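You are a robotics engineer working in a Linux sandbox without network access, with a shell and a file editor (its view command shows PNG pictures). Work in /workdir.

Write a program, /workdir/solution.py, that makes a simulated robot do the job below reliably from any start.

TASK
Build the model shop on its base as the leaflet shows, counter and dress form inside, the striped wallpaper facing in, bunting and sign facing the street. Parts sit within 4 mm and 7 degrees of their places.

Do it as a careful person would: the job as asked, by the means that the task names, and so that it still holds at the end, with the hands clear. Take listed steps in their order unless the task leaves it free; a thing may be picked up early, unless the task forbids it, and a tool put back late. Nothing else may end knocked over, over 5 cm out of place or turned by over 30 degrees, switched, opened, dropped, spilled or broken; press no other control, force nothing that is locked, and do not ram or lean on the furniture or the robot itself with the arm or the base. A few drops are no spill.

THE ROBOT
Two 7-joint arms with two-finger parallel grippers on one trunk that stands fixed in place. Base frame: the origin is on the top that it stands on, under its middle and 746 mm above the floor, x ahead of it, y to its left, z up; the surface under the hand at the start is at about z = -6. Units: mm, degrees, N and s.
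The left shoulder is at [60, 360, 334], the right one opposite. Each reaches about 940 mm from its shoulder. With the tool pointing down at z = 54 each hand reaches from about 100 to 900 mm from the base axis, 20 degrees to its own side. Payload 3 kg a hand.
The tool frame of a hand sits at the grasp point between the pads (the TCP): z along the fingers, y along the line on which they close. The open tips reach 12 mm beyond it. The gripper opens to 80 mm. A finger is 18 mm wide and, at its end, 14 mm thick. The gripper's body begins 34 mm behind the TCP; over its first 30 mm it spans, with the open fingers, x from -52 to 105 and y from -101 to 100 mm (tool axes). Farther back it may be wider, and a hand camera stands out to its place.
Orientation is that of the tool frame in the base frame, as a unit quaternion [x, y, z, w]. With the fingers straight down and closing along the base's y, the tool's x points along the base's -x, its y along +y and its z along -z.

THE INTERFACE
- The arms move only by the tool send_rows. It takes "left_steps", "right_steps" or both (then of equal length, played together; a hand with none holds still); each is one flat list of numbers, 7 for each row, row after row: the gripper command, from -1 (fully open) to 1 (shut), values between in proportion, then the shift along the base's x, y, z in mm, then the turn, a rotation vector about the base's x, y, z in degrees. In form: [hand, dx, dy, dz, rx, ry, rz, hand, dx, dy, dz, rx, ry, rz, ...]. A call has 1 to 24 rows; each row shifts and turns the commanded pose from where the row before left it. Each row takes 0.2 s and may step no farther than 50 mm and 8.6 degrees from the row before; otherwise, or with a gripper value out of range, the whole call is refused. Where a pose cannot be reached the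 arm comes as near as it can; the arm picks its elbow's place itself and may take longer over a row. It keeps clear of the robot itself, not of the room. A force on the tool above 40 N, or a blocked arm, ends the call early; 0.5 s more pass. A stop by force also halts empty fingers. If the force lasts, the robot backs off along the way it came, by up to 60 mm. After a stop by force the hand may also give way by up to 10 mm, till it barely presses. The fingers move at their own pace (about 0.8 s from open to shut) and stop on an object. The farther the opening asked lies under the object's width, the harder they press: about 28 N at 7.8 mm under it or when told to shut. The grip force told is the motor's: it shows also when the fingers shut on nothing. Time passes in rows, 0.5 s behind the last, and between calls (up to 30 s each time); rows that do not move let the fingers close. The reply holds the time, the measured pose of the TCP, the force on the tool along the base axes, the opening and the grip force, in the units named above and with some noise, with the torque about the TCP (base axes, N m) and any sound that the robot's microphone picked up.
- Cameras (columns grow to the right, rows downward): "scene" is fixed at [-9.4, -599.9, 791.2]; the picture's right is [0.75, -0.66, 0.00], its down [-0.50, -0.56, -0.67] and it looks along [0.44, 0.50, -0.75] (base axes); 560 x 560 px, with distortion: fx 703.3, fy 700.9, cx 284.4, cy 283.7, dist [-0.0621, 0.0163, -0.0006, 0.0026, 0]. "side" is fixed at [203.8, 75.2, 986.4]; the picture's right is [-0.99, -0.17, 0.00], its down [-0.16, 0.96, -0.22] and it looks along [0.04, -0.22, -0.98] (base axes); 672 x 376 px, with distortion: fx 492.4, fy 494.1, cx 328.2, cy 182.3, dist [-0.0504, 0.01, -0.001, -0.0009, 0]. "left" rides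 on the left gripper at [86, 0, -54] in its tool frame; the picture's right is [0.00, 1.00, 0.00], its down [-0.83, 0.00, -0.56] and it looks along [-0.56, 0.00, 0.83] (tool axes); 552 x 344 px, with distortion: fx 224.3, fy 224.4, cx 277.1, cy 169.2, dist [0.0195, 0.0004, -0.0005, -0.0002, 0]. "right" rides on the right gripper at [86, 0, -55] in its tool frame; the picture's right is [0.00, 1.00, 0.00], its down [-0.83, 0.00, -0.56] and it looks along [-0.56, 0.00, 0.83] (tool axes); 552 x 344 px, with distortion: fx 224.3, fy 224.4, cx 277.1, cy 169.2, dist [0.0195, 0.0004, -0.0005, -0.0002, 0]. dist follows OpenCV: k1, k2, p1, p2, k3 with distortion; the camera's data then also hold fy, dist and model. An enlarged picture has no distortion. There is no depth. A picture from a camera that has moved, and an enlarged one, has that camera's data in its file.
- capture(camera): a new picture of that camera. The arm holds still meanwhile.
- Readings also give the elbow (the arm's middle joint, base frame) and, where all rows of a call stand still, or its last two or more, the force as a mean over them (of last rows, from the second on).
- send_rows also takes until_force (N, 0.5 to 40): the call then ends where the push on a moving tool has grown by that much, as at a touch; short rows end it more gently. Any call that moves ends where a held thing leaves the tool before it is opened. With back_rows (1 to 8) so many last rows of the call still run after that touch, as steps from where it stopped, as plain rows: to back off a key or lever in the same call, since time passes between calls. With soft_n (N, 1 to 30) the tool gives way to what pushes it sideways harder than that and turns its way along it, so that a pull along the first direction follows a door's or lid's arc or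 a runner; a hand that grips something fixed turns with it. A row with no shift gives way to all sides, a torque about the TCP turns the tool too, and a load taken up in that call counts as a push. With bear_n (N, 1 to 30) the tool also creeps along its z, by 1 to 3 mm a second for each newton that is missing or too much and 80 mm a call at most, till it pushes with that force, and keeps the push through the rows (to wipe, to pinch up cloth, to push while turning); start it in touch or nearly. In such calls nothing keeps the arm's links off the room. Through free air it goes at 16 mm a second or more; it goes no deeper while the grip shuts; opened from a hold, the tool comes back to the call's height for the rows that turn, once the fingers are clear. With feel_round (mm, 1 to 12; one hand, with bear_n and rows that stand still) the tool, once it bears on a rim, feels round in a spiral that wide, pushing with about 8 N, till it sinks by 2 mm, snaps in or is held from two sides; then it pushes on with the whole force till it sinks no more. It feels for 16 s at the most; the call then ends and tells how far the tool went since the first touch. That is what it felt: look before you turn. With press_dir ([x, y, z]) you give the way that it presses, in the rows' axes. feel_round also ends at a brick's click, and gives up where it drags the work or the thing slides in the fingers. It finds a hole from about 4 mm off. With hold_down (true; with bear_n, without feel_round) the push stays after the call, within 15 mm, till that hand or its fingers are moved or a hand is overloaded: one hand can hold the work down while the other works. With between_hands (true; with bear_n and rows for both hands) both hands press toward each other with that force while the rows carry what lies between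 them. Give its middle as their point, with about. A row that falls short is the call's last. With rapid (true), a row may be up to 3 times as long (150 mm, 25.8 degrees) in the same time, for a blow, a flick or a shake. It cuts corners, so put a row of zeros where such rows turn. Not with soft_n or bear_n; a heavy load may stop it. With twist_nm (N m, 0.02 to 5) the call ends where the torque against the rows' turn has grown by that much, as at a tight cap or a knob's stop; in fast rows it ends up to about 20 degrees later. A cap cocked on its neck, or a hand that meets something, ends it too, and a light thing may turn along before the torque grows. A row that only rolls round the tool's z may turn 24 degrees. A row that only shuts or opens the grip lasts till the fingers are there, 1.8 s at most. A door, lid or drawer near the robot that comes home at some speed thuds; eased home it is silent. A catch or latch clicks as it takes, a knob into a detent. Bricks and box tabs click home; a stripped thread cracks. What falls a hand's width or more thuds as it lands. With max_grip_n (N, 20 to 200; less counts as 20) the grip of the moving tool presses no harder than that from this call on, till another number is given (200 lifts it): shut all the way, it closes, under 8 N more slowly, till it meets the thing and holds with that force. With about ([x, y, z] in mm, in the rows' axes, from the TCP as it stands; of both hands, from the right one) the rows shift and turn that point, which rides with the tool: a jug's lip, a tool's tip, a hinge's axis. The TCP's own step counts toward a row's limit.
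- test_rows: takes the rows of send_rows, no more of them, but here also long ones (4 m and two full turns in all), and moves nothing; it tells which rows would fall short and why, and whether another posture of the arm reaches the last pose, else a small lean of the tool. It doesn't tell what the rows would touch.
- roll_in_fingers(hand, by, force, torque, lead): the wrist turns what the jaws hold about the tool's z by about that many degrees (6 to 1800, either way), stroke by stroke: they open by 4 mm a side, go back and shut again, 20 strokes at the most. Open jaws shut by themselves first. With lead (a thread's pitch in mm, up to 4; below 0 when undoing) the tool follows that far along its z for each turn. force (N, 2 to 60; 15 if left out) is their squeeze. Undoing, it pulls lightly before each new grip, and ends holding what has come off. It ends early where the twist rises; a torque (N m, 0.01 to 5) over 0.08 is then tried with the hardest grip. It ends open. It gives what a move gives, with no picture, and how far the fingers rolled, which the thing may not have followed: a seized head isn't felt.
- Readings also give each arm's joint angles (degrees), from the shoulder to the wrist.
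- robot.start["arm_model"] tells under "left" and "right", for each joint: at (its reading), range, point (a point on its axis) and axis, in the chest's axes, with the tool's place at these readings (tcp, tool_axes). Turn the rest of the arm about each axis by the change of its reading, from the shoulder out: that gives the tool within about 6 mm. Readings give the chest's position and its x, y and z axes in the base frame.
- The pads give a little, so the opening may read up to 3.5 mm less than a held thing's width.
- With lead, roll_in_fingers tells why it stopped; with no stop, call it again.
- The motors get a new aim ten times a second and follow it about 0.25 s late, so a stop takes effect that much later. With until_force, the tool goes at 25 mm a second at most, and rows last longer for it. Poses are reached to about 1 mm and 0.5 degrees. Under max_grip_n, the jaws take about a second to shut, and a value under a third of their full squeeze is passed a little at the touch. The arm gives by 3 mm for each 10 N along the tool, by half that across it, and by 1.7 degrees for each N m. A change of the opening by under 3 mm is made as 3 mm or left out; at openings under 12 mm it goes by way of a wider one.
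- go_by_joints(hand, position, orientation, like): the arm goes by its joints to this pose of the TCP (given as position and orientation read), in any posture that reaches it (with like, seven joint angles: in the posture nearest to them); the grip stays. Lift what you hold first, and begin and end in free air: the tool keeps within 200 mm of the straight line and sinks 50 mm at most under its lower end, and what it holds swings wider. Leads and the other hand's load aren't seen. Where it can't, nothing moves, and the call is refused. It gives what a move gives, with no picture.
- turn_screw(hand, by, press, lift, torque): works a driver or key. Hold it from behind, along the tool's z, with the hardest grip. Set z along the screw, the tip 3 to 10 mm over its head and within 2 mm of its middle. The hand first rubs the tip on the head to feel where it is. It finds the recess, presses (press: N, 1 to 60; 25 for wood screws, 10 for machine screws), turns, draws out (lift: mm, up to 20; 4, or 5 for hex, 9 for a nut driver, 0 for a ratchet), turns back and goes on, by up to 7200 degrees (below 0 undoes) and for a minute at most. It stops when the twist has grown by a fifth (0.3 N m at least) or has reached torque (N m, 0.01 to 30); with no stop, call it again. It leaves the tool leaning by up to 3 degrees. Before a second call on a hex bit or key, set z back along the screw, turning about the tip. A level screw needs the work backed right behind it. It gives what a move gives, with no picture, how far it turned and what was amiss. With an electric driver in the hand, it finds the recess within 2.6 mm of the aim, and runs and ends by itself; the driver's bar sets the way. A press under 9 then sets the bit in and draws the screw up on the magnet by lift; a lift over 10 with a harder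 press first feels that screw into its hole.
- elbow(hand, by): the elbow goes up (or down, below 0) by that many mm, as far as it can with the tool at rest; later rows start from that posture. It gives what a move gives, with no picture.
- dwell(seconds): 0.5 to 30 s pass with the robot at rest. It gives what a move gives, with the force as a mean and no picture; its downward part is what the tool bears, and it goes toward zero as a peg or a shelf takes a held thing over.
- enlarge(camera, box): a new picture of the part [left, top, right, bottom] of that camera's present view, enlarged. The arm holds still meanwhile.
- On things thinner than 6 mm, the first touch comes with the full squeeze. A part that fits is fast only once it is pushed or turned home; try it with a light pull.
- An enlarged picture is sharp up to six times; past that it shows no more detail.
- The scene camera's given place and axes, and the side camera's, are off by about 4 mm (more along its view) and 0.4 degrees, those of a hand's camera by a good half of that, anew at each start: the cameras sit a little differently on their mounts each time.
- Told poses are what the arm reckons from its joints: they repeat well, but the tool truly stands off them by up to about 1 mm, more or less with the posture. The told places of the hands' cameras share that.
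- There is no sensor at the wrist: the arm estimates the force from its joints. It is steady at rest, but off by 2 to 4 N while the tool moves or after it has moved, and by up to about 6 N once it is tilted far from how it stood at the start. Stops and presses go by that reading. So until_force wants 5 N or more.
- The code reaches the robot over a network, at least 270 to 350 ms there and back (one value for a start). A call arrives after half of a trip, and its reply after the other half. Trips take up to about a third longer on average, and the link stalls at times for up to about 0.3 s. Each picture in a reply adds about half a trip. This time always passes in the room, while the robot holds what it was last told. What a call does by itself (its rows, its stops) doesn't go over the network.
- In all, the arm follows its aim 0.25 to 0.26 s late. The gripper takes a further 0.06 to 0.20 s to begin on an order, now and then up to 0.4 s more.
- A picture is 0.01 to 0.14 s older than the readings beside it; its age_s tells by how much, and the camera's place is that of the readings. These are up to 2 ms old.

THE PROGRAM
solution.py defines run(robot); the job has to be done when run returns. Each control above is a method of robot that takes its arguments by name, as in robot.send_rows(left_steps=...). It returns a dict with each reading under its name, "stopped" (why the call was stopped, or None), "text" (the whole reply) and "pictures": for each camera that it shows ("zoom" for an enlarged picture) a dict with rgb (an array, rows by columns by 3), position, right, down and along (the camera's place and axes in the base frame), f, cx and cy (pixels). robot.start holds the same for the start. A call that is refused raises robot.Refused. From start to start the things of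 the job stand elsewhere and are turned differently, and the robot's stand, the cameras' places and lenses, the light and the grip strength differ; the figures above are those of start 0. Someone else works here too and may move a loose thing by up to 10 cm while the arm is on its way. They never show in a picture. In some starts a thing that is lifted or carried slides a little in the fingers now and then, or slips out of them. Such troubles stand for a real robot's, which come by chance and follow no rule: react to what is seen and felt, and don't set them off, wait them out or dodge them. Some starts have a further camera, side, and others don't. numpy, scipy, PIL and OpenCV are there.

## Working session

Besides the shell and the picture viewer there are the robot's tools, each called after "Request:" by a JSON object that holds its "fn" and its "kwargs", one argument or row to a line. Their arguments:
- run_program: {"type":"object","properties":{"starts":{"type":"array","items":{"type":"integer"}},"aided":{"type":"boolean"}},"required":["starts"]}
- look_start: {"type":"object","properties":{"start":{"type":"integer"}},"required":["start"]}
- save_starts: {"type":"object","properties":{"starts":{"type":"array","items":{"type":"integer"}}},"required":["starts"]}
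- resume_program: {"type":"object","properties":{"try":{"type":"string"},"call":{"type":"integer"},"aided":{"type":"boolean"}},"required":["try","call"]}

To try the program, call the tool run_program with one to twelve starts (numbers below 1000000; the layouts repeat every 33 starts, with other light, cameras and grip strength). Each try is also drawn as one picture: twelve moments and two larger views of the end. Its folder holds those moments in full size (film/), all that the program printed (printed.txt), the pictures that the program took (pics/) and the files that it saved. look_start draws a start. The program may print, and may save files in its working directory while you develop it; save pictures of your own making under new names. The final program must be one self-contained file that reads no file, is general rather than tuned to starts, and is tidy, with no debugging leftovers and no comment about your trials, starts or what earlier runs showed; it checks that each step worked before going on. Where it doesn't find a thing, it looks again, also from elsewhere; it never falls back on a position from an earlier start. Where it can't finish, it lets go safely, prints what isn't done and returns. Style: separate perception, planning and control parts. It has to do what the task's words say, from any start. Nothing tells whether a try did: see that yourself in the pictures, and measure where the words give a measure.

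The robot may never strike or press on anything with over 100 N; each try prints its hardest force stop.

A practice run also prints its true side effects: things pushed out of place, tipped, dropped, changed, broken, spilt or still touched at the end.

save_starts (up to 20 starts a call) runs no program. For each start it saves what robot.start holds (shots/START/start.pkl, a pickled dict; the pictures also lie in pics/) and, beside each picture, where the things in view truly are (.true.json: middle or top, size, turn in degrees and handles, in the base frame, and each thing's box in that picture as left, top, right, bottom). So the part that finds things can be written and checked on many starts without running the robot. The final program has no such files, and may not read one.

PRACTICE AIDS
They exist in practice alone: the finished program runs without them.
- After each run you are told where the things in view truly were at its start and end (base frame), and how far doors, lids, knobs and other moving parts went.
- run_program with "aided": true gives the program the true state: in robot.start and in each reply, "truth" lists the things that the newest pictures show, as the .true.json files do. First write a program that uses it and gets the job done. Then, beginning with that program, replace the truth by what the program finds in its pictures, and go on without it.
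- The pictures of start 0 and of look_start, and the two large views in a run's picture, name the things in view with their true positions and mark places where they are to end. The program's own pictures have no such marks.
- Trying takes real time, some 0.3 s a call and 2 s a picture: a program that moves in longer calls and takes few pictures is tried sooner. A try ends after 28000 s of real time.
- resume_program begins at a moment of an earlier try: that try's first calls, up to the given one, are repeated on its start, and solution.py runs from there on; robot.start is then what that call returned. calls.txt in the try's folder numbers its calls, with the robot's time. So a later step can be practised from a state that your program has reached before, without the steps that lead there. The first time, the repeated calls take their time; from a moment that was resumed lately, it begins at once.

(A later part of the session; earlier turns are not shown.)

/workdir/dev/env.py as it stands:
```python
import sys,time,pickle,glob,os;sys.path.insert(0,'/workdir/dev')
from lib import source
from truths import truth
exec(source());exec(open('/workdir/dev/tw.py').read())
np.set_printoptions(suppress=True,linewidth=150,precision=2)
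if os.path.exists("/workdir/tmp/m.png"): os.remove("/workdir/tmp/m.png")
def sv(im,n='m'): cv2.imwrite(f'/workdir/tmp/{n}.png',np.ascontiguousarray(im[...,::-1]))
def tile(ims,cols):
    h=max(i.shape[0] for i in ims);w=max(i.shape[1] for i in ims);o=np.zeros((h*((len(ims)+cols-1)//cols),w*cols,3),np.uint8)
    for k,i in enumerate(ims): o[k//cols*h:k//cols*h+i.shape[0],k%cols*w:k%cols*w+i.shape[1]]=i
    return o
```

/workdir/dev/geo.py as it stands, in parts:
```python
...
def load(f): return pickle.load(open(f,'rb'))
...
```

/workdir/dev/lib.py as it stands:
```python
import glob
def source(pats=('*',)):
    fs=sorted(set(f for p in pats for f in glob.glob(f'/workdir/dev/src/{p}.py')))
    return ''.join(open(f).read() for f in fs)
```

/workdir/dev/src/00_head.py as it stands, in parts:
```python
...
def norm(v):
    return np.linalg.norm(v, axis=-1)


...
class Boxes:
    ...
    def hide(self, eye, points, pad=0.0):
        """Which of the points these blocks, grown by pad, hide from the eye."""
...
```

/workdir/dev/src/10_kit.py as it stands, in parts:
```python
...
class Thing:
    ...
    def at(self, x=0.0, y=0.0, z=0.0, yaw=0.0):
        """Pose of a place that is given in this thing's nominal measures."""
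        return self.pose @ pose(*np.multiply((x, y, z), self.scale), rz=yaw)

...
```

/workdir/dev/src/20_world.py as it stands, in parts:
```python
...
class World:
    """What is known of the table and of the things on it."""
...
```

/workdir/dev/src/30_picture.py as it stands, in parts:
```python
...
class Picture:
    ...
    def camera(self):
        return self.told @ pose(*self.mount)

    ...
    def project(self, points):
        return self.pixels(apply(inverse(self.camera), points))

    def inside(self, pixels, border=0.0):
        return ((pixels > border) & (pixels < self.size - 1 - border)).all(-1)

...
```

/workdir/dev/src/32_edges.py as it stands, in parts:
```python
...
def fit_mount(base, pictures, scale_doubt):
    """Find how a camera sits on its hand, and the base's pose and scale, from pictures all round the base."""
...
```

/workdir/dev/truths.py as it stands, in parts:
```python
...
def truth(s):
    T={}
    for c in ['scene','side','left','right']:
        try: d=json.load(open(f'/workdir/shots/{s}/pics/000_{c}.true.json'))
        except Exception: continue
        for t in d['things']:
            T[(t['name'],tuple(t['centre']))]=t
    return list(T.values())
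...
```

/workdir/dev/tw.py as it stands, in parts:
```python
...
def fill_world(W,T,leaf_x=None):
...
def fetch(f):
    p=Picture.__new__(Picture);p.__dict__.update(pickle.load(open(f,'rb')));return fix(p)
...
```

```bash
cd /workdir && python3 dev/lg.py '024*' | cut -c1-330
```

```text
# 024_start11
103 slide base [47.6 29.2] -75.0: <SEARCH base was [ 396.12 -162.58 8.03] is [396.0, -165.0, 1.0] -157.0 0 [-6.0, 8.0]>
459 gate right 4.6 L0.0: ^483 <watcher off [-0.15 -0.4 -0.16 0.05 -0.03 0.07] 0.954> <inspected 0.659 [-0.61 -0.25 1.23] [-0.06 0.15 -0. ]> p2 c0.96
520 roof right 5.1 L30.0: ^538 <SAG [0.45 0.82 0.82 0.31 0.18]> p0 c0.99
562 chimney right 4.9 L-12.0 to roof: ^580 <watcher off [-0.23 -0.46 -0.55 0.03 -0.03 -0.05] 0.936> <inspected 0.923 [-0.03 -0. 0.27] [ 0.04 -0.09 0. ]> p9 p9 <watcher off [-0.45 -0.47 -0.28 0.01 -0.03 -0.01] 0.944> <inspected 1.0 [0.29 0.14 0.23] [ 0.17 -0.4 0. ]> p9 p9 <watcher off [-0.33 -0.44 -0.42 0.04 -0.03 -0.04] 0.94> <i
667 chimney right 4.5 L-8.4 to roof: <watcher off [-0.11 -0.4 -0.25 0.08 -0.02 -0.01] 0.927> <inspected 1.0 [-0.24 -0.1 0.38] [ 0.39 -0.85 -0. ]> p9 p9 <watcher off [-0.32 -0.69 0.15 0.06 -0.02 0.05] 0.893> <inspected 1.0 [ 0.03 0.03 -0.6 ] [-0.33 0.72 0. ]> p9 p8 <watcher off [-0.16 -0.26 -0.19 0.07 -0.02 -0.04] 0.944> <inspect
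740 sign left 5.8 L0.0 to roof: ^760 <watcher off [ 0.99 0.76 0.48 0.09 -0.05 0.07] 0.933> <inspected 0.674 [0.42 0.25 0.11] [ 0.06 -0.11 0. ]> p1 c0.97
891 middle pot right 6.4 L30.0: [144_mid 0.44/242] ^914 p9 p9 <watcher off [-0.01 0.34 -0.47 0.03 -0.01 -0.01] 0.983> <inspected 0.934 [ 0.09 -0.7 0.17] [-0.27 -0.01 -0. ]> p3 p3 p8 p2 c0.81
# 024_start12
108 slide base [48.0 13.8] 120.0: <SEARCH base was [ 389.2 -197.84 6.49] is [388.0, -203.0, 0.0] 38.0 0 [-7.0, 7.0]>
264 long wall right 1.5 L0.0: ^280 p7 p4 <watcher off [ 0.34 1.31 -0.02 -0.01 0.01 0.22] 0.962> <inspected 0.803 [3.97 2.83 0.7 ] [ 2.15 -3.02 -0. ]> p8 p4 p4 p4 <watcher off [ 0.1 1.15 -0.09 -0. 0.02 0.25] 0.938> <SAG [0.71 0.13 0.2 0.07 0.12 0.76 0.11 0.16 0.05 0.1 0.55 0.12 0.29 0.08 0.08 0.28 0.13 0.> [045_lon 0.86/99 [0.2 0
351 long wall right 0.5 L7.0: [046_lon 0.60/73 [-0.2 0.6 7.4] tilt 0 ] [048_lon 0.60/73 [0.2 0.3 7.1] tilt 0 ] p-0 c0.92
372 left wall left 2.8 L12.0: ^396 p7 p7 <watcher off [-0.08 -0.75 -0.21 0. -0.03 -0.15] 0.985> <inspected 0.958 [-0.21 0.19 0.09] [ 0.47 0.41 -0. ]> p-0 c0.99
445 right wall left 1.2 L-12.0: ^462 p7 p7 <watcher off [ 0.61 -0.02 -0.39 0.01 -0.04 -0.32] 0.986> <inspected 0.882 [-0.03 -0.03 0.28] [0.03 0.03 0. ]> p7 p7 p7 p-0 c0.99
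562 gate left 5.5 L-12.0: ^579 <watcher off [ 0.69 -0.92 -0.18 -0.01 0.01 -0.23] 0.96> <inspected 0.834 [-0.08 0.22 1.22] [-0.04 0.2 -0. ]> p1 c0.98
664 chimney left 4.8 L0.0 to roof: ^686 <watcher off [-0.19 -0.09 -0.12 -0.02 0.01 -0.16] 0.905> <inspected 1.0 [ 0. 0. -0.1] [0.1 0.08 0. ]> p8 p0 c0.76
724 sign left 6.2 L0.0 to roof: ^739 <watcher off [ 0.62 -0.39 -0.25 -0.02 0. -0.19] 0.977> <inspected 0.98 [-0.4 -0.27 0.78] [ 0.06 -0.05 0. ]> p0 c1.00
826 left pot right 3.5 L30.0: ^848 p7 p7 <watcher off [-0.42 0.64 0.36 0.02 0.05 0.18] 1.0> <SAG [0.83 0.72 0.75 0.38 0.39 0.59 0.9 0.34 0.33 0.07 0.72 0.81 0.59 0.08 0.29 0.26 0.68 0> [144_lef 1.00/11 [0.1 0.7 8. ] tilt 0 ] <inspected 1.0 [-0.01 0.03 -7.83] [ 6.01 4.65 -0. ]> <TROUBLE the left pot has slid in the fingers>
886 left pot right 1.8 L22.1: [145_lef 0.30/126 [-1.2 1.6 8.5] tilt 8 ] [147_lef 0.33/125 [-1.3 1.3 8.3] tilt 8 ] p-4 <TROUBLE the left pot does not go home> [149_lef 0.40/53 [-0.6 0.9 7.4] tilt 8 ] <inspected 0.397 [ 0.21 -0.29 0.19] [-2.12 -1.66 -0. ]> <SEARCH base was [ 388.76 -203.58 6.53] is [389.0, -203.0, 0.0] 38.0 0 [-7.
928 left pot right 1.8 L22.1: [150_lef 0.30/126 [-0.9 0.4 8.1] tilt 8 ] [152_lef 0.31/124 [-0.7 0.7 7.8] tilt 8 ] p-4 <TROUBLE the left pot does not go home> <SAG [0.36 0.37 0.26 0.25 0.08 0.21 0.1 0.17 0.2 0.01 0.11 0.12 0.18 0.11 0.2 0.08 0.04 0.1> [154_lef 0.47/55 [-0.5 1.1 5.9] tilt 8 ] <inspected 0.468 [ 0.07 -0.1 1.85] [-3
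977 left pot right 0.8 L25.9: [155_lef 0.39/124 [0.1 0.8 4.2] tilt 4 ] [157_lef 0.31/128 [ 0.2 -0.1 6.5] tilt 4 ] p-4 <TROUBLE the left pot does not go home> <SKIP left pot the left pot does not go home>
# 024_start13
112 slide base [0. 0.] -105.0: <SEARCH base was [ 319.29 -118.03 10.25] is [319.0, -120.0, 3.0] 169.0 0 [-4.0, 10.0]>
179 roof right 1.1 L0.0 to None: ^200 p4 p4 p4 p4 <TROUBLE the roof has slid in the fingers>
233 stand left 0.8 L0.0: ^266 p7 p7 <watcher off [0. 0. 0. 0. 0. 0.] 0.0> <SAG [0.3 0.33 0.15 0.18 0.09 0.2 0.04 0.13 0.13 0.06 0.12 0.1 0.09 0.17 0.1 0.18 0.11 0.17> [029_sta 0.43/46] <inspected 0.43 [-4.46 -3.03 -0.24] [-7.94 11.72 -0. ]> <TROUBLE the stand has slid in the fingers>
308 stand left 0.3 L-14.1: <TROUBLE the stand has slid in the fingers>
336 dress form left 1.3 L0.0 to stand: ^353 p-1 [046_dre 0.37/122] c0.37
425 left wall right 2.3 L0.0: [057_rac 0.38/47] <TROUBLE the rack is not where it was> <no truth for rack>
453 left wall right 2.4 L0.0: [059_rac 0.30/56] <TROUBLE the rack is not where it was> <no truth for rack>
482 left wall right 2.3 L0.0: [061_rac 0.37/44] <TROUBLE the rack is not where it was> <no truth for rack>
513 left wall right 2.3 L0.0: [063_rac 0.30/62] <TROUBLE the rack is not where it was> <SKIP left wall the rack is not where it was>
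# 024_start14
110 slide base [-1.0 24.9] -30.0: <SEARCH base was [ 333.45 -261.31 4.4 ] is [333.0, -263.0, -3.0] -115.0 0 [-10.0, 4.0]>
362 right wall left 1.8 L-12.0: ^386 [052_rig 0.56/55 [ -1.2 0.1 -19.2] tilt 0 ] <blocked at 26.883> <TROUBLE the right wall does not go home> <SAG [0.46 0.09 0.19 0.17 0.23 0.36 0.12 0.18 0.18 0.19 0.5 0.14 0.17 0.19 0.2 0.66 0.18 0.> <inspected 0.762 [ -1.48 0.85 -19.73] [ 0.44 0.79 -0. ]> <SEARCH base was [ 333.65 -262.95 4.4
466 window left 1.8 L0.0: ^484 [064_win 0.57/60 [ -0.1 -0. -13.1] tilt 0 ] <blocked at 20.972> <TROUBLE the window does not go home> <SAG [ 0.46 0.03 0.02 -0. 0.06 0.26 0.04 0.08 0.02 0.1 0.84 0.04 0.08 0.05 0.12 0.31 0.1 0.> <inspected 0.943 [ -0.28 -0.21 -13.28] [-0. 0.12 0. ]> <SEARCH base was [ 333.42 -263.03 4.41] is [333.0
522 window left 0.4 L0.1: p8 p7 <watcher off [-0.33 -0.26 -0.13 -0.03 0.04 -0.1 ] 0.965> <inspected 0.657 [ 2.38 4.99 -1.59] [ 3.74 -1.76 -0. ]> p-0 c0.94
573 gate left 5.1 L0.0: ^591 <NOVIEW> p-1 c0.96
623 roof right 3.6 L-12.0: ^645 {650go_by_joints ['stopped (right hand): the held thing left the tool; the commanded pose is now the measured one'} <TROUBLE the roof is not where it was> <SEARCH roof was [ 353.58 -272.63 122.7 ] is [483.0, -304.0, -1.0] -62.0 0 [-10.0, 8.0]>
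750 chimney left 5.4 L0.0 to roof: ^774 <watcher off [ 0.15 0.77 -0.19 -0.06 -0.04 -0.11] 0.919> <inspected 1.0 [-0.35 -0.79 1.59] [-0.64 0.28 -0. ]> p0 c0.83
810 sign left 5.6 L0.0 to roof: ^828 <watcher off [-0.15 -0.07 -0.31 -0.1 -0.03 -0.13] 0.909> <inspected 0.781 [0.04 0.08 0.77] [-0.09 0.05 0. ]> p-0 c0.93
971 middle pot left 8.3 L30.0: ^1001 p-1 c0.53
# 024_start15
61 counter left 1.7 L12.0: ^84 {93send_rows ['heard: thud', ': the held thing left the tool; the commanded pose is now the measured one']} <blocked at 114.483> <TROUBLE the counter does not go home> <TROUBLE the counter is not where it was> <SEARCH counter was [ 287.3 -129. 133.42] is [288.0, -96.0, 21.0] 178.0 88 [12.0, 31.0]> 
312 right wall left 1.2 L-12.0: ^332 p8 p7 <watcher off [ 0.32 -0.23 -0.26 -0.02 -0.05 -0.07] 0.986> <inspected 1.0 [ 0. -0.13 0.19] [0.06 0. 0. ]> p8 p0 c0.89
381 window left 2.5 L0.0: ^398 p9 p9 [061_win 0.51/65 [3.2 0.4 2.7] tilt 6 ] <watcher off [ 0.91 -0.01 -0.18 -0.01 -0.06 -0.04] 0.837> <inspected 0.577 [5.44 0.54 1.71] [ 0.42 -5.04 -0. ]> p-0 [065_win 0.75/59 [ 5.3 -0.2 5.6] tilt 12 ] c0.75
448 gate right 5.3 L-12.0: ^473 <blocked at 24.989> <TROUBLE the gate does not go home> <inspected 0.735 [-0.63 -0.1 -0.22] [-0.04 0.15 -0. ]> <SEARCH base was [ 256.94 -104.09 13.05] is [257.0, -105.0, 6.0] -177.0 0 [-1.0, 13.0]>
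508 gate right 4.5 L-11.9: <blocked at 24.881> <TROUBLE the gate does not go home> <inspected 0.722 [ 0.04 -0.08 0.29] [-0.02 -0.01 0. ]> <SEARCH base was [ 256.72 -103.99 13.05] is [257.0, -105.0, 6.0] -177.0 0 [-1.0, 13.0]>
544 gate right 4.5 L-11.9: <blocked at 24.97> <TROUBLE the gate does not go home> <inspected 0.724 [-0.05 -0.07 -0.03] [-0.01 0.06 0. ]> <SEARCH base was [ 256.95 -104.34 13.05] is [257.0, -105.0, 6.0] -177.0 0 [-1.0, 13.0]>
581 gate right 4.5 L-11.8: <blocked at 24.843> <TROUBLE the gate does not go home> <SKIP gate the gate does not go home>
# 024_start16
61 counter right 6.4 L40.0 to None: ^78 [005_cou 0.23/43] p3 p3 [006_cou 0.37/43] p2 [007_cou 0.35/53 [-14.6 13.3 -7. ] tilt 88 ] <TROUBLE the counter is not where it was> <SEARCH counter was [295. 150. -5.19] is [277.0, 164.0, 3.0] -123.0 88 [-6.0, 12.0]> <SKIP counter>
# 024_start18
112 slide base [55.3 8.0] -15.0: <SEARCH base was [ 238.2 -151.51 11.26] is [237.0, -151.0, 5.0] 149.0 0 [-2.0, 11.0]>
272 long wall left 1.6 L0.0: ^289 p7 p4 [038_lon 0.75/60 [ 2.7 -1.4 -0.1] tilt 3 ] <watcher off [-0.01 0.1 0.39 -0.07 -0. 0.1 ] 0.977> <inspected 0.913 [ 3.81 -2.72 0.64] [-1.65 -2.47 0. ]> p-0 c0.96
341 left wall left 2.8 L0.0: REF REF REF REF ^370 p7 p7 <watcher off [-0.58 -0.28 0.39 -0.07 0.06 0.08] 0.974> <inspected 0.767 [0.31 0.72 1.26] [-0.04 0.08 0. ]> p1 c0.98
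515 gate left 5.2 L0.0: ^533 <watcher off [ 0.45 -0.19 0.26 -0.08 -0.04 0.15] 0.996> <inspected 0.812 [-0.4 0.05 1.12] [-0.03 0.07 -0. ]> p8 p1 c0.98
614 chimney left 4.7 L0.0 to roof: ^631 <watcher off [-0.26 -0.1 0.19 -0.04 0.01 0.07] 0.981> <inspected 0.909 [ 0. -0. -0.01] [ 0.2 -0.12 0. ]> p8 p0 c0.86
707 lamp left 0.9 L0.0: ^723 p10 p10 [118_lam 0.72/123 [-1. -1.7 -2.7] tilt 2 ] <watcher off [-0.32 0.25 0.31 -0.02 -0.01 0.07] 0.929> <inspected 0.501 [-0.81 -2.72 -2.65] [-1.68 0.51 0.04]> p-0 c0.72
772 left pot left 3.4 L30.0: ^791 p8 p8 <watcher off [-0.71 -0.34 0.6 0.01 0.08 -0. ] 0.999> <inspected 0.934 [0.58 0.98 0.29] [-2.52 1.51 -0. ]> p0 c0.64
838 middle pot right 3.4 L30.0: ^860 p7 p7 REF <watcher off [-0.36 0.59 0.05 0.03 0.02 -0.02] 0.962> <inspected 0.713 [ 0.51 0.48 -0.06] [ 3.85 -3.98 -0.04]> p1 c0.70
# 024_start2
131 slide base [ 47.3 101.3] -105.0: <SEARCH base was [285.69 -69.24 5. ] is [280.0, -70.0, -3.0] 169.0 0 [-10.0, 4.0]>
348 left wall right 2.5 L0.0: ^371 p7 p7 <watcher off [ 0.3 0.79 -0.12 0.01 0.04 -0.01] 0.965> <inspected 0.818 [-0.25 -0.31 1.72] [-0.33 0.17 -0. ]> p8 p0 c1.00
522 gate right 5.0 L0.0: ^548 <watcher off [ 0.29 0.49 0.02 -0.04 0.03 -0.01] 0.923> <inspected 0.832 [-0.39 -0.12 1.88] [-0.05 0.14 0. ]> p9 p1 c1.00
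639 chimney left 5.2 L0.0 to roof: ^656 <watcher off [ 0.04 -0.66 0.37 0. 0.05 0.07] 0.948> <inspected 1.0 [-0.01 -0.07 1.91] [-0.33 0.06 -0. ]> p1 c0.81
693 sign right 6.0 L0.0 to roof: ^719 <watcher off [ 0.34 0.51 -0.3 0.01 0.01 -0.07] 0.986> <inspected 0.926 [-0.05 -0.06 1.52] [0. 0.09 0. ]> p0 c1.00
# 024_start3
66 counter right 11.1 L-58.0 to None: ^84 [004_cou 0.68/32 [ 3.7 2.9 -1.8] tilt 15 ] [005_cou 0.54/32 [ 3.8 3. -2.4] tilt 15 ] p3 p1 [006_cou 0.50/32 [3.7 2. 0.7] tilt 0 ] [007_cou 0.50/32 [3.6 1.9 0.6] tilt 0 ] c0.51
112 counter right 1.2 L-12.0: [008_cou 0.38/61 [4.1 2.8 0.7] tilt 0 ] <TROUBLE the counter is not where it was> <SEARCH counter was [ 400.34 -478.96 -5.31] is [404.0, -477.0, 11.0] 36.0 0 [-5.0, 27.0]>
177 slide base [-49.4 26.1] -120.0: <SEARCH base was [ 239.68 -157.52 8.93] is [239.0, -158.0, 2.0] 150.0 0 [-5.0, 9.0]>
252 stand left 1.0 L0.0: ^267 p8 p8 <watcher off [ 0.38 -0.26 -0.2 -0.01 -0.11 -0.06] 0.944> <inspected 0.768 [-0.02 0.01 -0.21] [-2.41 2.38 0. ]> p-1 c0.79
414 left wall left 3.3 L0.0: REF REF REF REF ^444 p0 c0.99
566 gate left 5.1 L-12.0: ^583 <watcher off [ 0.38 0.27 -0.13 -0. -0.02 -0.09] 0.933> <inspected 0.848 [ 0.16 -0.29 0.78] [-0.14 -0.1 0. ]> p1 c1.00
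668 chimney left 4.8 L0.0 to roof: ^686 <watcher off [ 0.13 -0.49 -0.4 -0.06 -0.03 -0.04] 0.983> <inspected 1.0 [ 0.02 0.04 -0.16] [ 0.43 -0.24 -0. ]> p9 p9 <watcher off [ 0.38 -0.39 -0.34 -0.06 -0.05 -0.04] 0.98> <inspected 1.0 [ 0.04 0.07 -0.12] [ 0.32 -0.18 0. ]> p8 p0 c0.87
740 sign left 6.7 L0.0 to roof: ^756 <watcher off [ 0.16 -0.12 -0.37 0. -0.09 0.01] 0.877> <inspected 0.873 [ 0.23 -0.18 -0.12] [-0.07 -0.1 0. ]> p0 c1.00
840 left pot left 3.3 L30.0: ^858 [134_lef 0.47/120] p1 c0.70
887 middle pot left 3.8 L30.0: ^905 p9 p9 <watcher off [ 0.9 -0.29 -0.35 -0.02 -0.04 -0.02] 1.0> <inspected 0.878 [ 0.56 0.6 -0.29] [ 0.75 -0.72 -0. ]> p8 p8 p0 c0.61
# 024_start6
118 slide base [24.9 0.9] -90.0: <SEARCH base was [ 347.02 -327.23 9.1 ] is [348.0, -329.0, 2.0] -175.0 0 [-5.0, 9.0]>
184 stand left 1.7 L12.0: ^201 <SAG [0.66 0.71 0.23 0.23 0.11]> p-2 c0.86
324 left wall right 1.3 L0.0: ^341 p8 p7 <watcher off [-0.12 -0.63 -1.75 -0.01 -0.08 0.02] 0.976> <inspected 0.871 [-0.09 -0.73 0.52] [-0.46 0.03 -0. ]> p8 p8 p8 p0 c0.99
458 window left 2.2 L0.0: REF REF REF REF ^488 p-0 c0.91
517 gate right 5.1 L-12.0: ^542 {546send_rows [': the held thing left the tool; the commanded pose is now the measured one']} <TROUBLE the gate is not where it was> <SEARCH gate was [380.86 -55.71 84.64] is [380.0, -56.0, 39.0] -68.0 0 [0.0, 78.0]> <SKIP gate>
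604 chimney right 7.4 L-22.0 to roof: [086_chi 0.46/110] ^620 <watcher off [ 0.92 -0.77 -1.55 -0.06 -0.06 -0. ] 0.93> <inspected 0.988 [0.48 0.04 0.77] [ 0.24 -2.83 0. ]> p9 p9 <watcher off [ 0.87 -0.57 -1.47 -0.03 -0.05 -0.06] 0.927> <SAG [0.89 0.41 0.9 0.44 0.27 0.63 0.74 0.62 0.31 0.2 0.68 0.9 0.65 0.23 0.11 0.43 0.58 0.3> <i
724 sign left 5.9 L0.0 to roof: <TROUBLE the sign is not where it was> <SEARCH sign was [300.42 -94.8 0.44] is [299.0, -94.0, 16.0] -68.0 0 [0.0, 33.0]>
748 sign left 5.9 L0.0 to roof: <TROUBLE the sign is not where it was> <SEARCH sign was [300.37 -94.57 0.44] is [299.0, -94.0, 16.0] -68.0 0 [0.0, 33.0]>
766 sign left 5.9 L0.0 to roof: <TROUBLE the sign is not where it was> <SEARCH sign was [300.18 -94.6 0.44] is [299.0, -94.0, 16.0] -68.0 0 [0.0, 33.0]>
784 sign left 5.9 L0.0 to roof: <TROUBLE the sign is not where it was> <SKIP sign the sign is not where it was>
844 left pot right 5.3 L-30.0: ^865 <watcher off [ 1.59 0.11 -1.33 0.02 -0.01 -0.06] 0.985> <inspected 0.906 [0.59 0.39 0.06] [-0.02 0.04 0. ]> p-0 c0.71
910 middle pot right 8.7 L-40.0: ^929 <watcher off [ 0.92 -0.89 -1.23 -0.02 0. -0.04] 0.959> <inspected 1.0 [-0.03 -0.1 0.61] [-1.01 0.19 -0. ]> p0 c0.79
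# 024_start7
108 slide base [ 47.9 -14.1] 75.0: <SEARCH base was [ 355.22 -158.05 5.52] is [354.0, -162.0, -2.0] 56.0 0 [-9.0, 5.0]>
275 dress form left 2.9 L12.0 to stand: ^295 REF REF REF REF p-1 c0.92
549 gate left 6.3 L-12.0: ^568 <watcher off [-0.24 -0.37 0.87 0.09 0.05 -0.05] 0.973> <inspected 0.755 [0.31 1.16 0.52] [ 0.38 -0.01 0. ]> p8 p0 c1.00
658 chimney left 4.7 L0.0 to roof: ^675 <watcher off [ 0.3 0.33 0.39 0.04 -0. -0.03] 0.924> <inspected 0.891 [-0.06 -0.07 1.03] [-0.13 0.09 -0. ]> p9 p9 <watcher off [ 0.41 0.09 0.57 0.06 0.05 -0.04] 0.914> <inspected 1.0 [-0.17 -0.25 1.08] [ 0.76 -0.52 -0. ]> p1 c0.84
731 sign right 6.8 L0.0 to roof: ^756 <watcher off [-0.47 0.47 -0.27 0.08 0.02 0.14] 0.957> <inspected 0.77 [-0.26 -0.36 0.06] [-0.41 0.35 0. ]> p0 c1.00
842 left pot right 3.2 L30.0: [125_lef 0.73/106 [ 1. 1.2 -2.9] tilt 0 ] ^859 p8 p8 <watcher off [-0.38 0.6 -0.91 0.11 -0. 0.03] 0.964> <inspected 0.868 [ 0.41 -0.3 -0.53] [-0.98 -1.42 0.01]> p8 p8 p8 p8 <felt 2 2.5 -0.59 [-0.27 -0.52]> c0.73
916 middle pot left 5.9 L40.0 to None: [139_mid 0.80/124 [-0.9 -2.5 -2.7] tilt 0 ] ^941 p-0 c0.76
969 middle pot right 4.6 L30.0: ^995 p8 p8 <watcher off [-0.36 0.48 -0.47 0.09 0.06 0.1 ] 0.955> <SAG [0.58 0.61 0.45 0.67 0.26 0.09 0.53 0.21 0.42 0.11 0.31 0.35 0.18 0.44 0.07 0.19 0.3 0> <inspected 0.766 [-4.1 4.76 0.82] [16. 13.78 0.04]> <TROUBLE the middle pot has slid in the fingers>
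1037 middle pot right 7.2 L5.3 to None: REF <UNREACHED right hand would fall short: row 5, 6 (row 5: the arm can't take that pose from > <TROUBLE the right hand does not reach [ 299. -390. 19.]>
1046 middle pot right 8.2 L5.3 to None: REF [158_mid 0.49/133] p1 [159_mid 0.41/104 [-1.2 -3.4 -1.5] tilt 0 ] [160_mid 0.35/105 [-1.2 -3.4 -1.6] tilt 0 ] c0.35
# 024_start9
108 counter left 1.4 L0.0: ^130 p9 p9 <watcher off [-0.68 0.37 -0.35 -0.05 -0.06 -0.16] 0.992> <inspected 0.825 [ 0.02 -0.34 -0.28] [-1.04 -0.08 0. ]> p8 p0 c0.89
184 slide base [45.9 53.7] -75.0: <SEARCH base was [ 409.72 -267.2 5.16] is [407.0, -269.0, -2.0] -158.0 0 [-9.0, 5.0]>
296 dress form left 2.9 L12.0 to stand: ^323 REF REF REF REF p0 c0.86
552 gate right 4.5 L0.0: ^576 <watcher off [ 1.4 -0.43 0.17 0.01 -0.01 0.27] 0.913> <inspected 0.612 [ 1.12 0.45 -0.03] [-0.02 0.05 0. ]> p9 p9 [085_gat 0.85/24 [-3.3 -0.5 -0.3] tilt 2 ] <watcher off [ 0.99 0.01 -0.06 0.03 0. 0.26] 0.945> [087_gat 0.47/98] <inspected 0.469 [-0.42 -0.13 0.02] [-0.16 0.39 0. ]> p12 p8 <watcher off
648 gate right 4.6 L0.2: [091_gat 0.51/51 [-2.8 -0.8 14.8] tilt 2 ] [093_gat 0.61/51 [-2.2 -0.9 15.3] tilt 2 ] <watcher off [ 1.36 -0.62 0.77 -0.07 -0.04 0.25] 1.0> <SAG [0.52 0.16 0.17 0.1 0.13 0.57 0.11 0.12 0.08 0.09 0.41 0.24 0.23 0.14 0.17 0.46 0.12 0> [095_gat 0.67/77 [-1.4 -0.8 24.1] tilt 2 ] <inspected 0.674 [-0.5 0.18 -
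675 gate right 4.1 L-0.0: [096_gat 0.51/53 [-2.2 -0.5 23.9] tilt 2 ] [098_gat 0.55/43 [-2. -0.4 23.8] tilt 2 ] <watcher off [ 1.16 -0.62 0.64 -0.06 -0.05 0.24] 1.0> [100_gat 0.56/90 [-0.9 -0.5 23.4] tilt 2 ] <inspected 0.56 [-1.15 -0.35 0.33] [-0.06 0.34 -0. ]> p-4 <TROUBLE the gate does not go home> [101_gat 0.38/90 [-1. -0.2 2
721 gate right 4.1 L0.3: [102_gat 0.53/53 [-1.1 -0.4 23.9] tilt 2 ] [104_gat 0.54/43 [-0.8 -0.2 23.3] tilt 2 ] <watcher off [ 1.27 -0.73 0.52 -0.06 -0.05 0.23] 1.0> [106_gat 0.53/90 [-0.1 0. 24.4] tilt 2 ] <inspected 0.535 [-1.19 -0.64 -1.27] [-0.3 0.53 -0. ]> p-3 <TROUBLE the gate does not go home> <SKIP gate the gate does not 
```

View /workdir/start0/pics/000_scene.png

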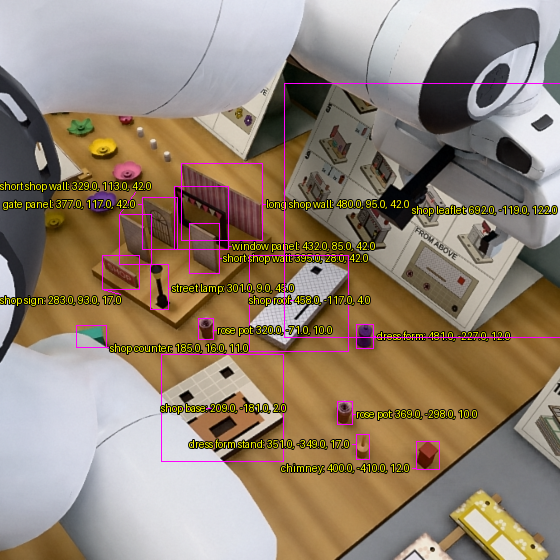

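```bash
cd /workdir && cat dev/e_survey.py dev/truths.py dev/feas.py dev/feas.sh && cat > tmp/a.py <<'E'
exec(open('/workdir/dev/env.py').read())
r='runs/013_start40'
for k in range(4):
    p=fetch(f'{r}/s0_{k}.pkl');print(p.size,p.focal,p.centre,p.rgb.mean((0,1)),p.told[:3,3])
p=fetch(f'{r}/s0_all.pkl');print(p.size,p.focal,p.centre)
sv(tile([fetch(f'{r}/s{k}_all.pkl').rgb[::-1,::-1] for k in range(4)],2))
E
python3 tmp/a.py
```

```text
STATIONS=[('left',(300,70),0),('left',(330,-170),0),('right',(380,-330),0),('right',(270,-590),-20)]
def run(robot):
    np.set_printoptions(suppress=True,precision=1,linewidth=150)
    robot=Spy(robot);rig=Rig(robot);W=World();P=Planner(W);M=Mover(rig,W);seen=robot.seen
    for h in OTHER: M.rise(h,380)
    M.go('right',RESTS['right'][0])
    for k,(h,xy,heading) in enumerate(STATIONS):
        M.go(OTHER[h],RESTS[OTHER[h]][0])
        q=P.view(h,np.r_[xy,0],heading,-CAMERA_TILT,430,rig.joints(OTHER[h]),rig.joints(h));M.go(h,q)
        keep(f's{k}_all',rig.look(h))
        for j,(u,v) in enumerate(itertools.product((0,262),(0,163))): keep(f's{k}_{j}',rig.enlarge(h,(u,v,u+290,v+181)),False)
    T=list(seen.values());pickle.dump(T,open('truth.pkl','wb'))
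    fill_world(W,T,max([t['centre'][0] for t in T if t['name']!='shop leaflet'])+65)
    for h in ('right','left'):
        M.go(OTHER[h],RESTS[OTHER[h]][0]);t0=rig.reply['time']
        for k,(heading,lean,d) in enumerate([(-135,-30,170),(-90,0,290),(-20,-30,300),(20,5,190),(90,-30,170),(135,0,220)]):
            q=P.view(h,W.base.pose[:3,3],heading,lean,d,rig.joints(OTHER[h]),rig.joints(h))
            if q is None: print('noview',h,k);continue
            try: M.go(h,q)
            except Trouble as e: print(e,rig.joints(h),q,M.space(h).gap(np.array([rig.joints(h),q])));continue
            keep(f'c_{h}{k}',rig.look(h,apply(W.base.pose,BASE.rings.reshape(-1,3)*W.base.scale)),False)
        print(h,rig.reply['time']-t0)
    for k,heading in enumerate((90,-90)):
        q=P.view(h,W.rack.at(0,0,30)[:3,3],yaw_of(W.rack.pose)+heading,0,260,rig.joints(OTHER[h]),rig.joints(h))
        if q is None: print('noview rack',k);continue
        try: M.go(h,q)
        except Trouble as e: print(e,rig.joints(h),q);continue
        keep(f'r{k}',rig.look(h,apply(W.rack.at(0,0,30),RACK.rings.reshape(-1,3)*1.2)))
    return
import json,glob,pickle,numpy as np
def truth(s):
    T={}
    for c in ['scene','side','left','right']:
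        try: d=json.load(open(f'/workdir/shots/{s}/pics/000_{c}.true.json'))
        except Exception: continue
        for t in d['things']:
            T[(t['name'],tuple(t['centre']))]=t
    return list(T.values())
if __name__=='__main__':
    for s in range(33):
        d=pickle.load(open(f'/workdir/shots/{s}/start.pkl','rb'))
        print('---',s,list(d['pictures']),d['left_position'],d['right_position'],d['pictures']['scene']['position'],d['pictures'].get('side',{}).get('position'))
        if s<6:
          for t in truth(s): print('   ',t['name'],t['centre'],t['size'],t['yaw'],t['tilt'],t['foot_top_z'],{k:v for k,v in t.items() if k not in('name','centre','size','yaw','tilt','foot_top_z','box')})
import os;os.environ['OMP_NUM_THREADS']=os.environ['OPENBLAS_NUM_THREADS']='1'
exec(open('/workdir/dev/env.py').read())
L=lambda q:f"{q.pick.hand[0]}{np.degrees(np.arcsin(-q.grip[2,0])):.0f}/{q.pick.cost:.1f}+{q.place.cost:.1f}"
def aside(p,*a):
    w=P.set_aside(p,*a)
    if w: p.pose=w[0].goal.pose(w[0].turn);out.append(f'aside({p.name} {L(w[0])})')
    else: out.append(f'NOASIDE({p.name})')
    return bool(w)
def slide(r):
    t=r.thing
    for b in r.blockers: aside(b,Boxes(r.way@t.box().poses,np.repeat(t.box().halves,len(r.way),0)))
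    B=t.pose;t.pose=r.way[-1];W.follow(t,B);out.append(f'slide {t.name}{(t.pose-B)[:2,3].round()}{turn_between(B,t.pose)[2]:.0f}')
for s in map(int,sys.argv[1:]):
    T=truth(s);W=World();fill_world(W,T,max([t['centre'][0] for t in T if t['name']!='shop leaflet'])+65);P=Planner(W);t0=time.time();out=[]
    for p in W.parts:
        if p.pose is None: p.pose=W.seated_pose(p);continue
        pl=P.plans(p,W.seat(p))
        if (not pl or pl[0].cost>9) and not p.berth:
            if not aside(p) and p.name=='roof' and (r:=P.roof_slide(p)): slide(r)
            pl=P.plans(p,W.seat(p))
        if pl:
            if pl[0].cost>6: out.append(f"{p.name}:{L(pl[0])}")
        else: out.append(f"{p.name.upper()}:NONE(seat {P.reach_cost(p,W.seated_pose(p),0,20):.1f})")
        p.pose=W.seated_pose(p);p.carrier=p.support
        if p.name=='counter':
            out.append(f'[{P.awkwardness(W.base.pose,40):.1f}]');t1=time.time();r=P.base_slide(p)
            if r: slide(r);out.append(f'->{P.awkwardness(W.base.pose,40):.1f} {time.time()-t1:.0f}s')
            for b in P.hemmed_in(): out.append('hem');aside(b)
    print(s,f'{time.time()-t0:.0f}s',' '.join(out),flush=True)
cd /workdir;(python3 dev/feas.py $(seq 0 2 32) > tmp/f0.txt 2>&1 & python3 dev/feas.py $(seq 1 2 32) > tmp/f1.txt 2>&1; wait); sort -n tmp/f0.txt tmp/f1.txt
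[552 347] 434.6 [524.1 323.6] [151.66 104.23  93.65] [301.   71.4 428.1]
[552 347] 434.2 [523.9  11.9] [156.85 112.61  99.87] [301.   71.4 428.1]
[552 347] 434.6 [ 31.4 323.6] [143.9   96.73  81.33] [301.   71.4 428.1]
[552 347] 434.2 [31.7 11.9] [174.88 122.59 105.94] [301.   71.4 428.1]
[552 347] 228.7 [276.8 170.2]
```

View /workdir/tmp/m.png

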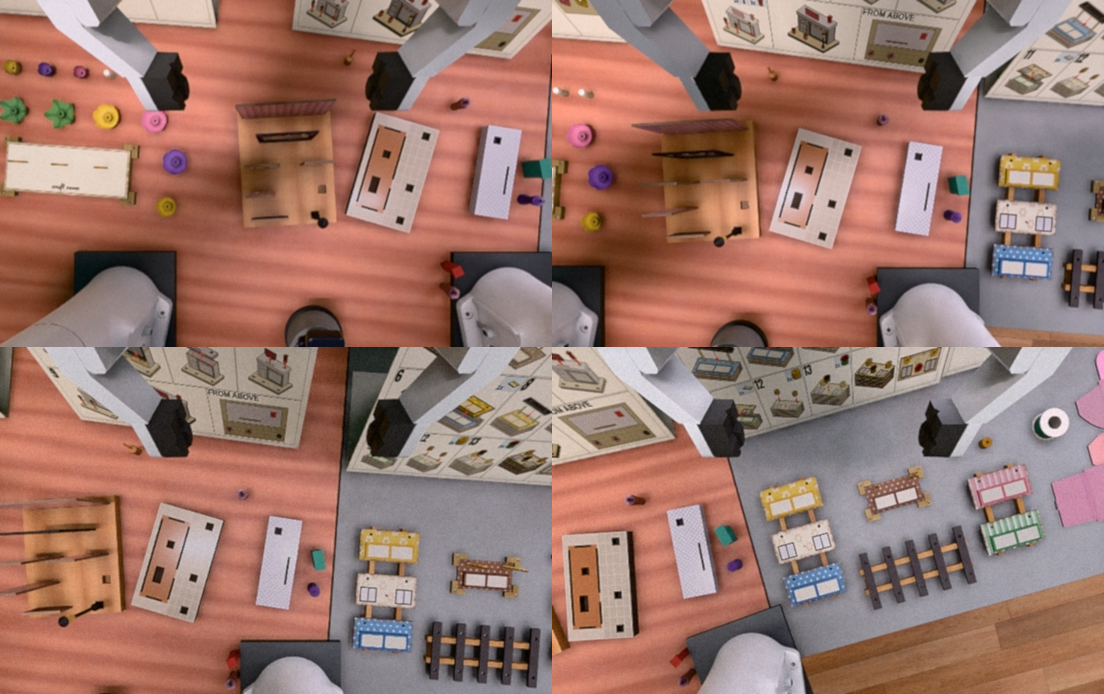

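```bash
cd /workdir && cat > dev/sv.py <<'E'
exec(open('/workdir/dev/env.py').read())
RUNS=sorted(glob.glob('/workdir/runs/01[123]_start*'))
RUNS=[r for r in RUNS if os.path.exists(r+'/truth.pkl')]
def true_world(r):
    T=pickle.load(open(r+'/truth.pkl','rb'));W=World();fill_world(W,T,560);return W,T
def tiles(r,k): return [fetch(f'{r}/s{k}_{j}.pkl') for j in range(4)]
E
cat > tmp/a.py <<'E'
exec(open('/workdir/dev/sv.py').read())
print(len(RUNS));rows=[]
for r in RUNS:
    W,T=true_world(r);P=[p for k in (0,1,2) for p in tiles(r,k)];row=[]
    for n in ['counter','stand','dress form','chimney','left pot','middle pot']:
        t=W.things[n];c=t.at(z=t.shape.top/2)[:3,3]
        ok=[p for p in P if p.inside(p.project(c),22) and not p.robot.hide(p.camera[:3,3],c[None])[0]]
        ok.sort(key=lambda p:norm(p.camera[:2,3]-c[:2]))
        for p in (ok[0],ok[-1]) if ok else (None,None):
            if p is None: row.append(np.zeros((96,96,3),np.uint8));continue
            row.append(cv2.resize(cv2.getRectSubPix(p.rgb,(48,48),tuple(map(float,p.project(c)))),(96,96),interpolation=cv2.INTER_CUBIC)[::-1,::-1])
    rows+=row
sv(tile(rows[:12*12],12))
E
python3 tmp/a.py
```

```text
16
```

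View /workdir/tmp/m.png

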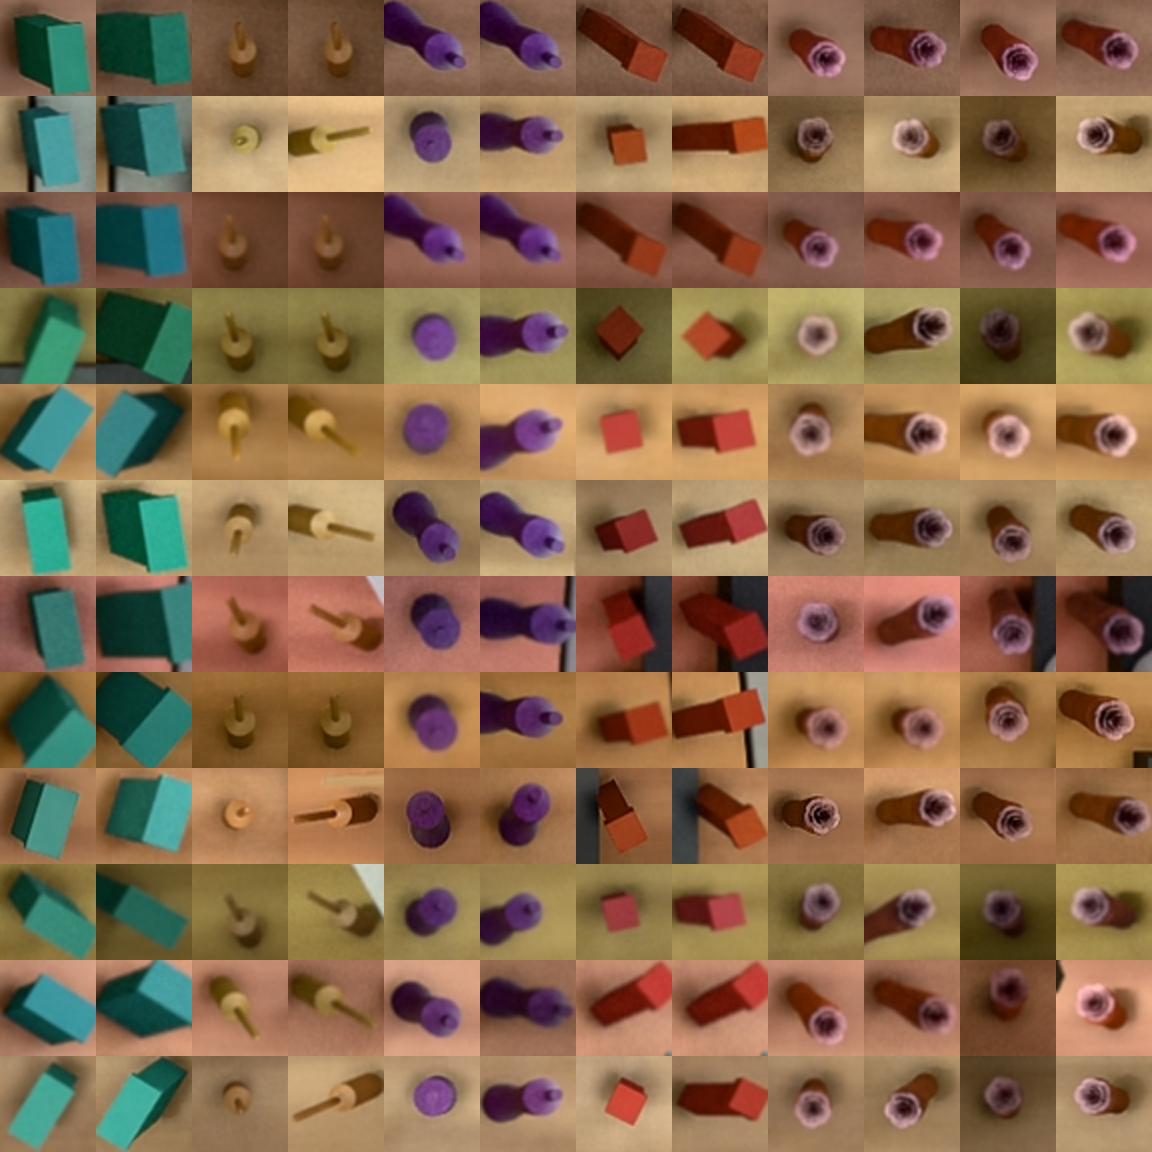

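```bash
cd /workdir && cat > tmp/a.py <<'E'
exec(open('/workdir/dev/sv.py').read())
# ranges of places
import collections
R=collections.defaultdict(list)
for s in range(33):
    for t in truth(s): R[t['name']].append(t['centre'][:2]+[t['yaw']]+t['size'])
for n,v in R.items(): v=np.array(v);print(n,len(v),v.min(0),v.max(0))
out={}
for r in RUNS:
    W,T=true_world(r);M={}
    for h in ('right','left'):
        P=[fetch(f) for f in sorted(glob.glob(f'{r}/c_{h}*.pkl'))];m=np.zeros(6)
        for p in P: p.mount=m
        f=fit_mount(W.base,P,0.003 if M else 0.03);M[h]=m
    out[r]=(M,W.base.pose,W.base.scale)
pickle.dump(out,open('tmp/cal.pkl','wb'))
E
python3 tmp/a.py
```

```text
shop base 33 [ 155. -427. -178.  176.  107.   13.] [363. -94. 176. 206. 126.  15.]
shop counter 33 [  73. -586. -174.   31.   17.   29.] [501.  16. 178.  37.  19.  34.]
dress form stand 33 [ 109. -490. -179.   13.   13.   40.] [569. 260. 167.  15.  15.  47.]
dress form 33 [  58. -593. -179.   18.   18.   30.] [539. -99. 171.  21.  21.  36.]
long shop wall 33 [ 317. -198. -124.  139.    4.   73.] [516. 159. -55. 162.   4.  85.]
short shop wall 66 [ 185. -217. -124.   41.    4.   73.] [447. 182. -55.  48.   4.  85.]
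gate panel 33 [ 229. -136. -124.   50.    4.   73.] [419. 178. -55.  58.   4.  85.]
window panel 33 [ 274. -186. -124.   87.    4.   73.] [473. 143. -55. 102.   4.  85.]
shop roof 33 [ 276. -457. -179.  146.   54.   17.] [532. -45. 169. 171.  63.  19.]
shop sign 33 [ 142. -117. -124.   59.    4.   30.] [332. 172. -55.  69.   4.  35.]
chimney 32 [  62. -540. -170.   15.   15.   30.] [523. -37. 180.  17.  17.  35.]
rose pot 66 [  92. -566. -177.   18.   18.   28.] [551. -56. 176.  21.  21.  33.]
street lamp 33 [ 145. -193. -124.   16.   16.   79.] [361.  95. -55.  18.  18.  93.]
shop leaflet 17 [ 579. -420.  -96.  388.  178.  245.] [711. -49. -83. 418. 192. 264.]
pearl stud 2 [459.  69.  85.  13.  13.  18.] [498. 108.  87.  13.  13.  19.]
book cover 3 [ 345. -650.  -87.  110.   58.    8.] [ 392. -562.  -84.  110.   58.    8.]
book page 11 [ 336. -698.  -97.  102.   54.    6.] [ 467. -518.  -84.  117.   62.    8.]
wall rack 1 [ 394.  -96. -114.  168.  214.   14.] [ 394.  -96. -114.  168.  214.   14.]
```

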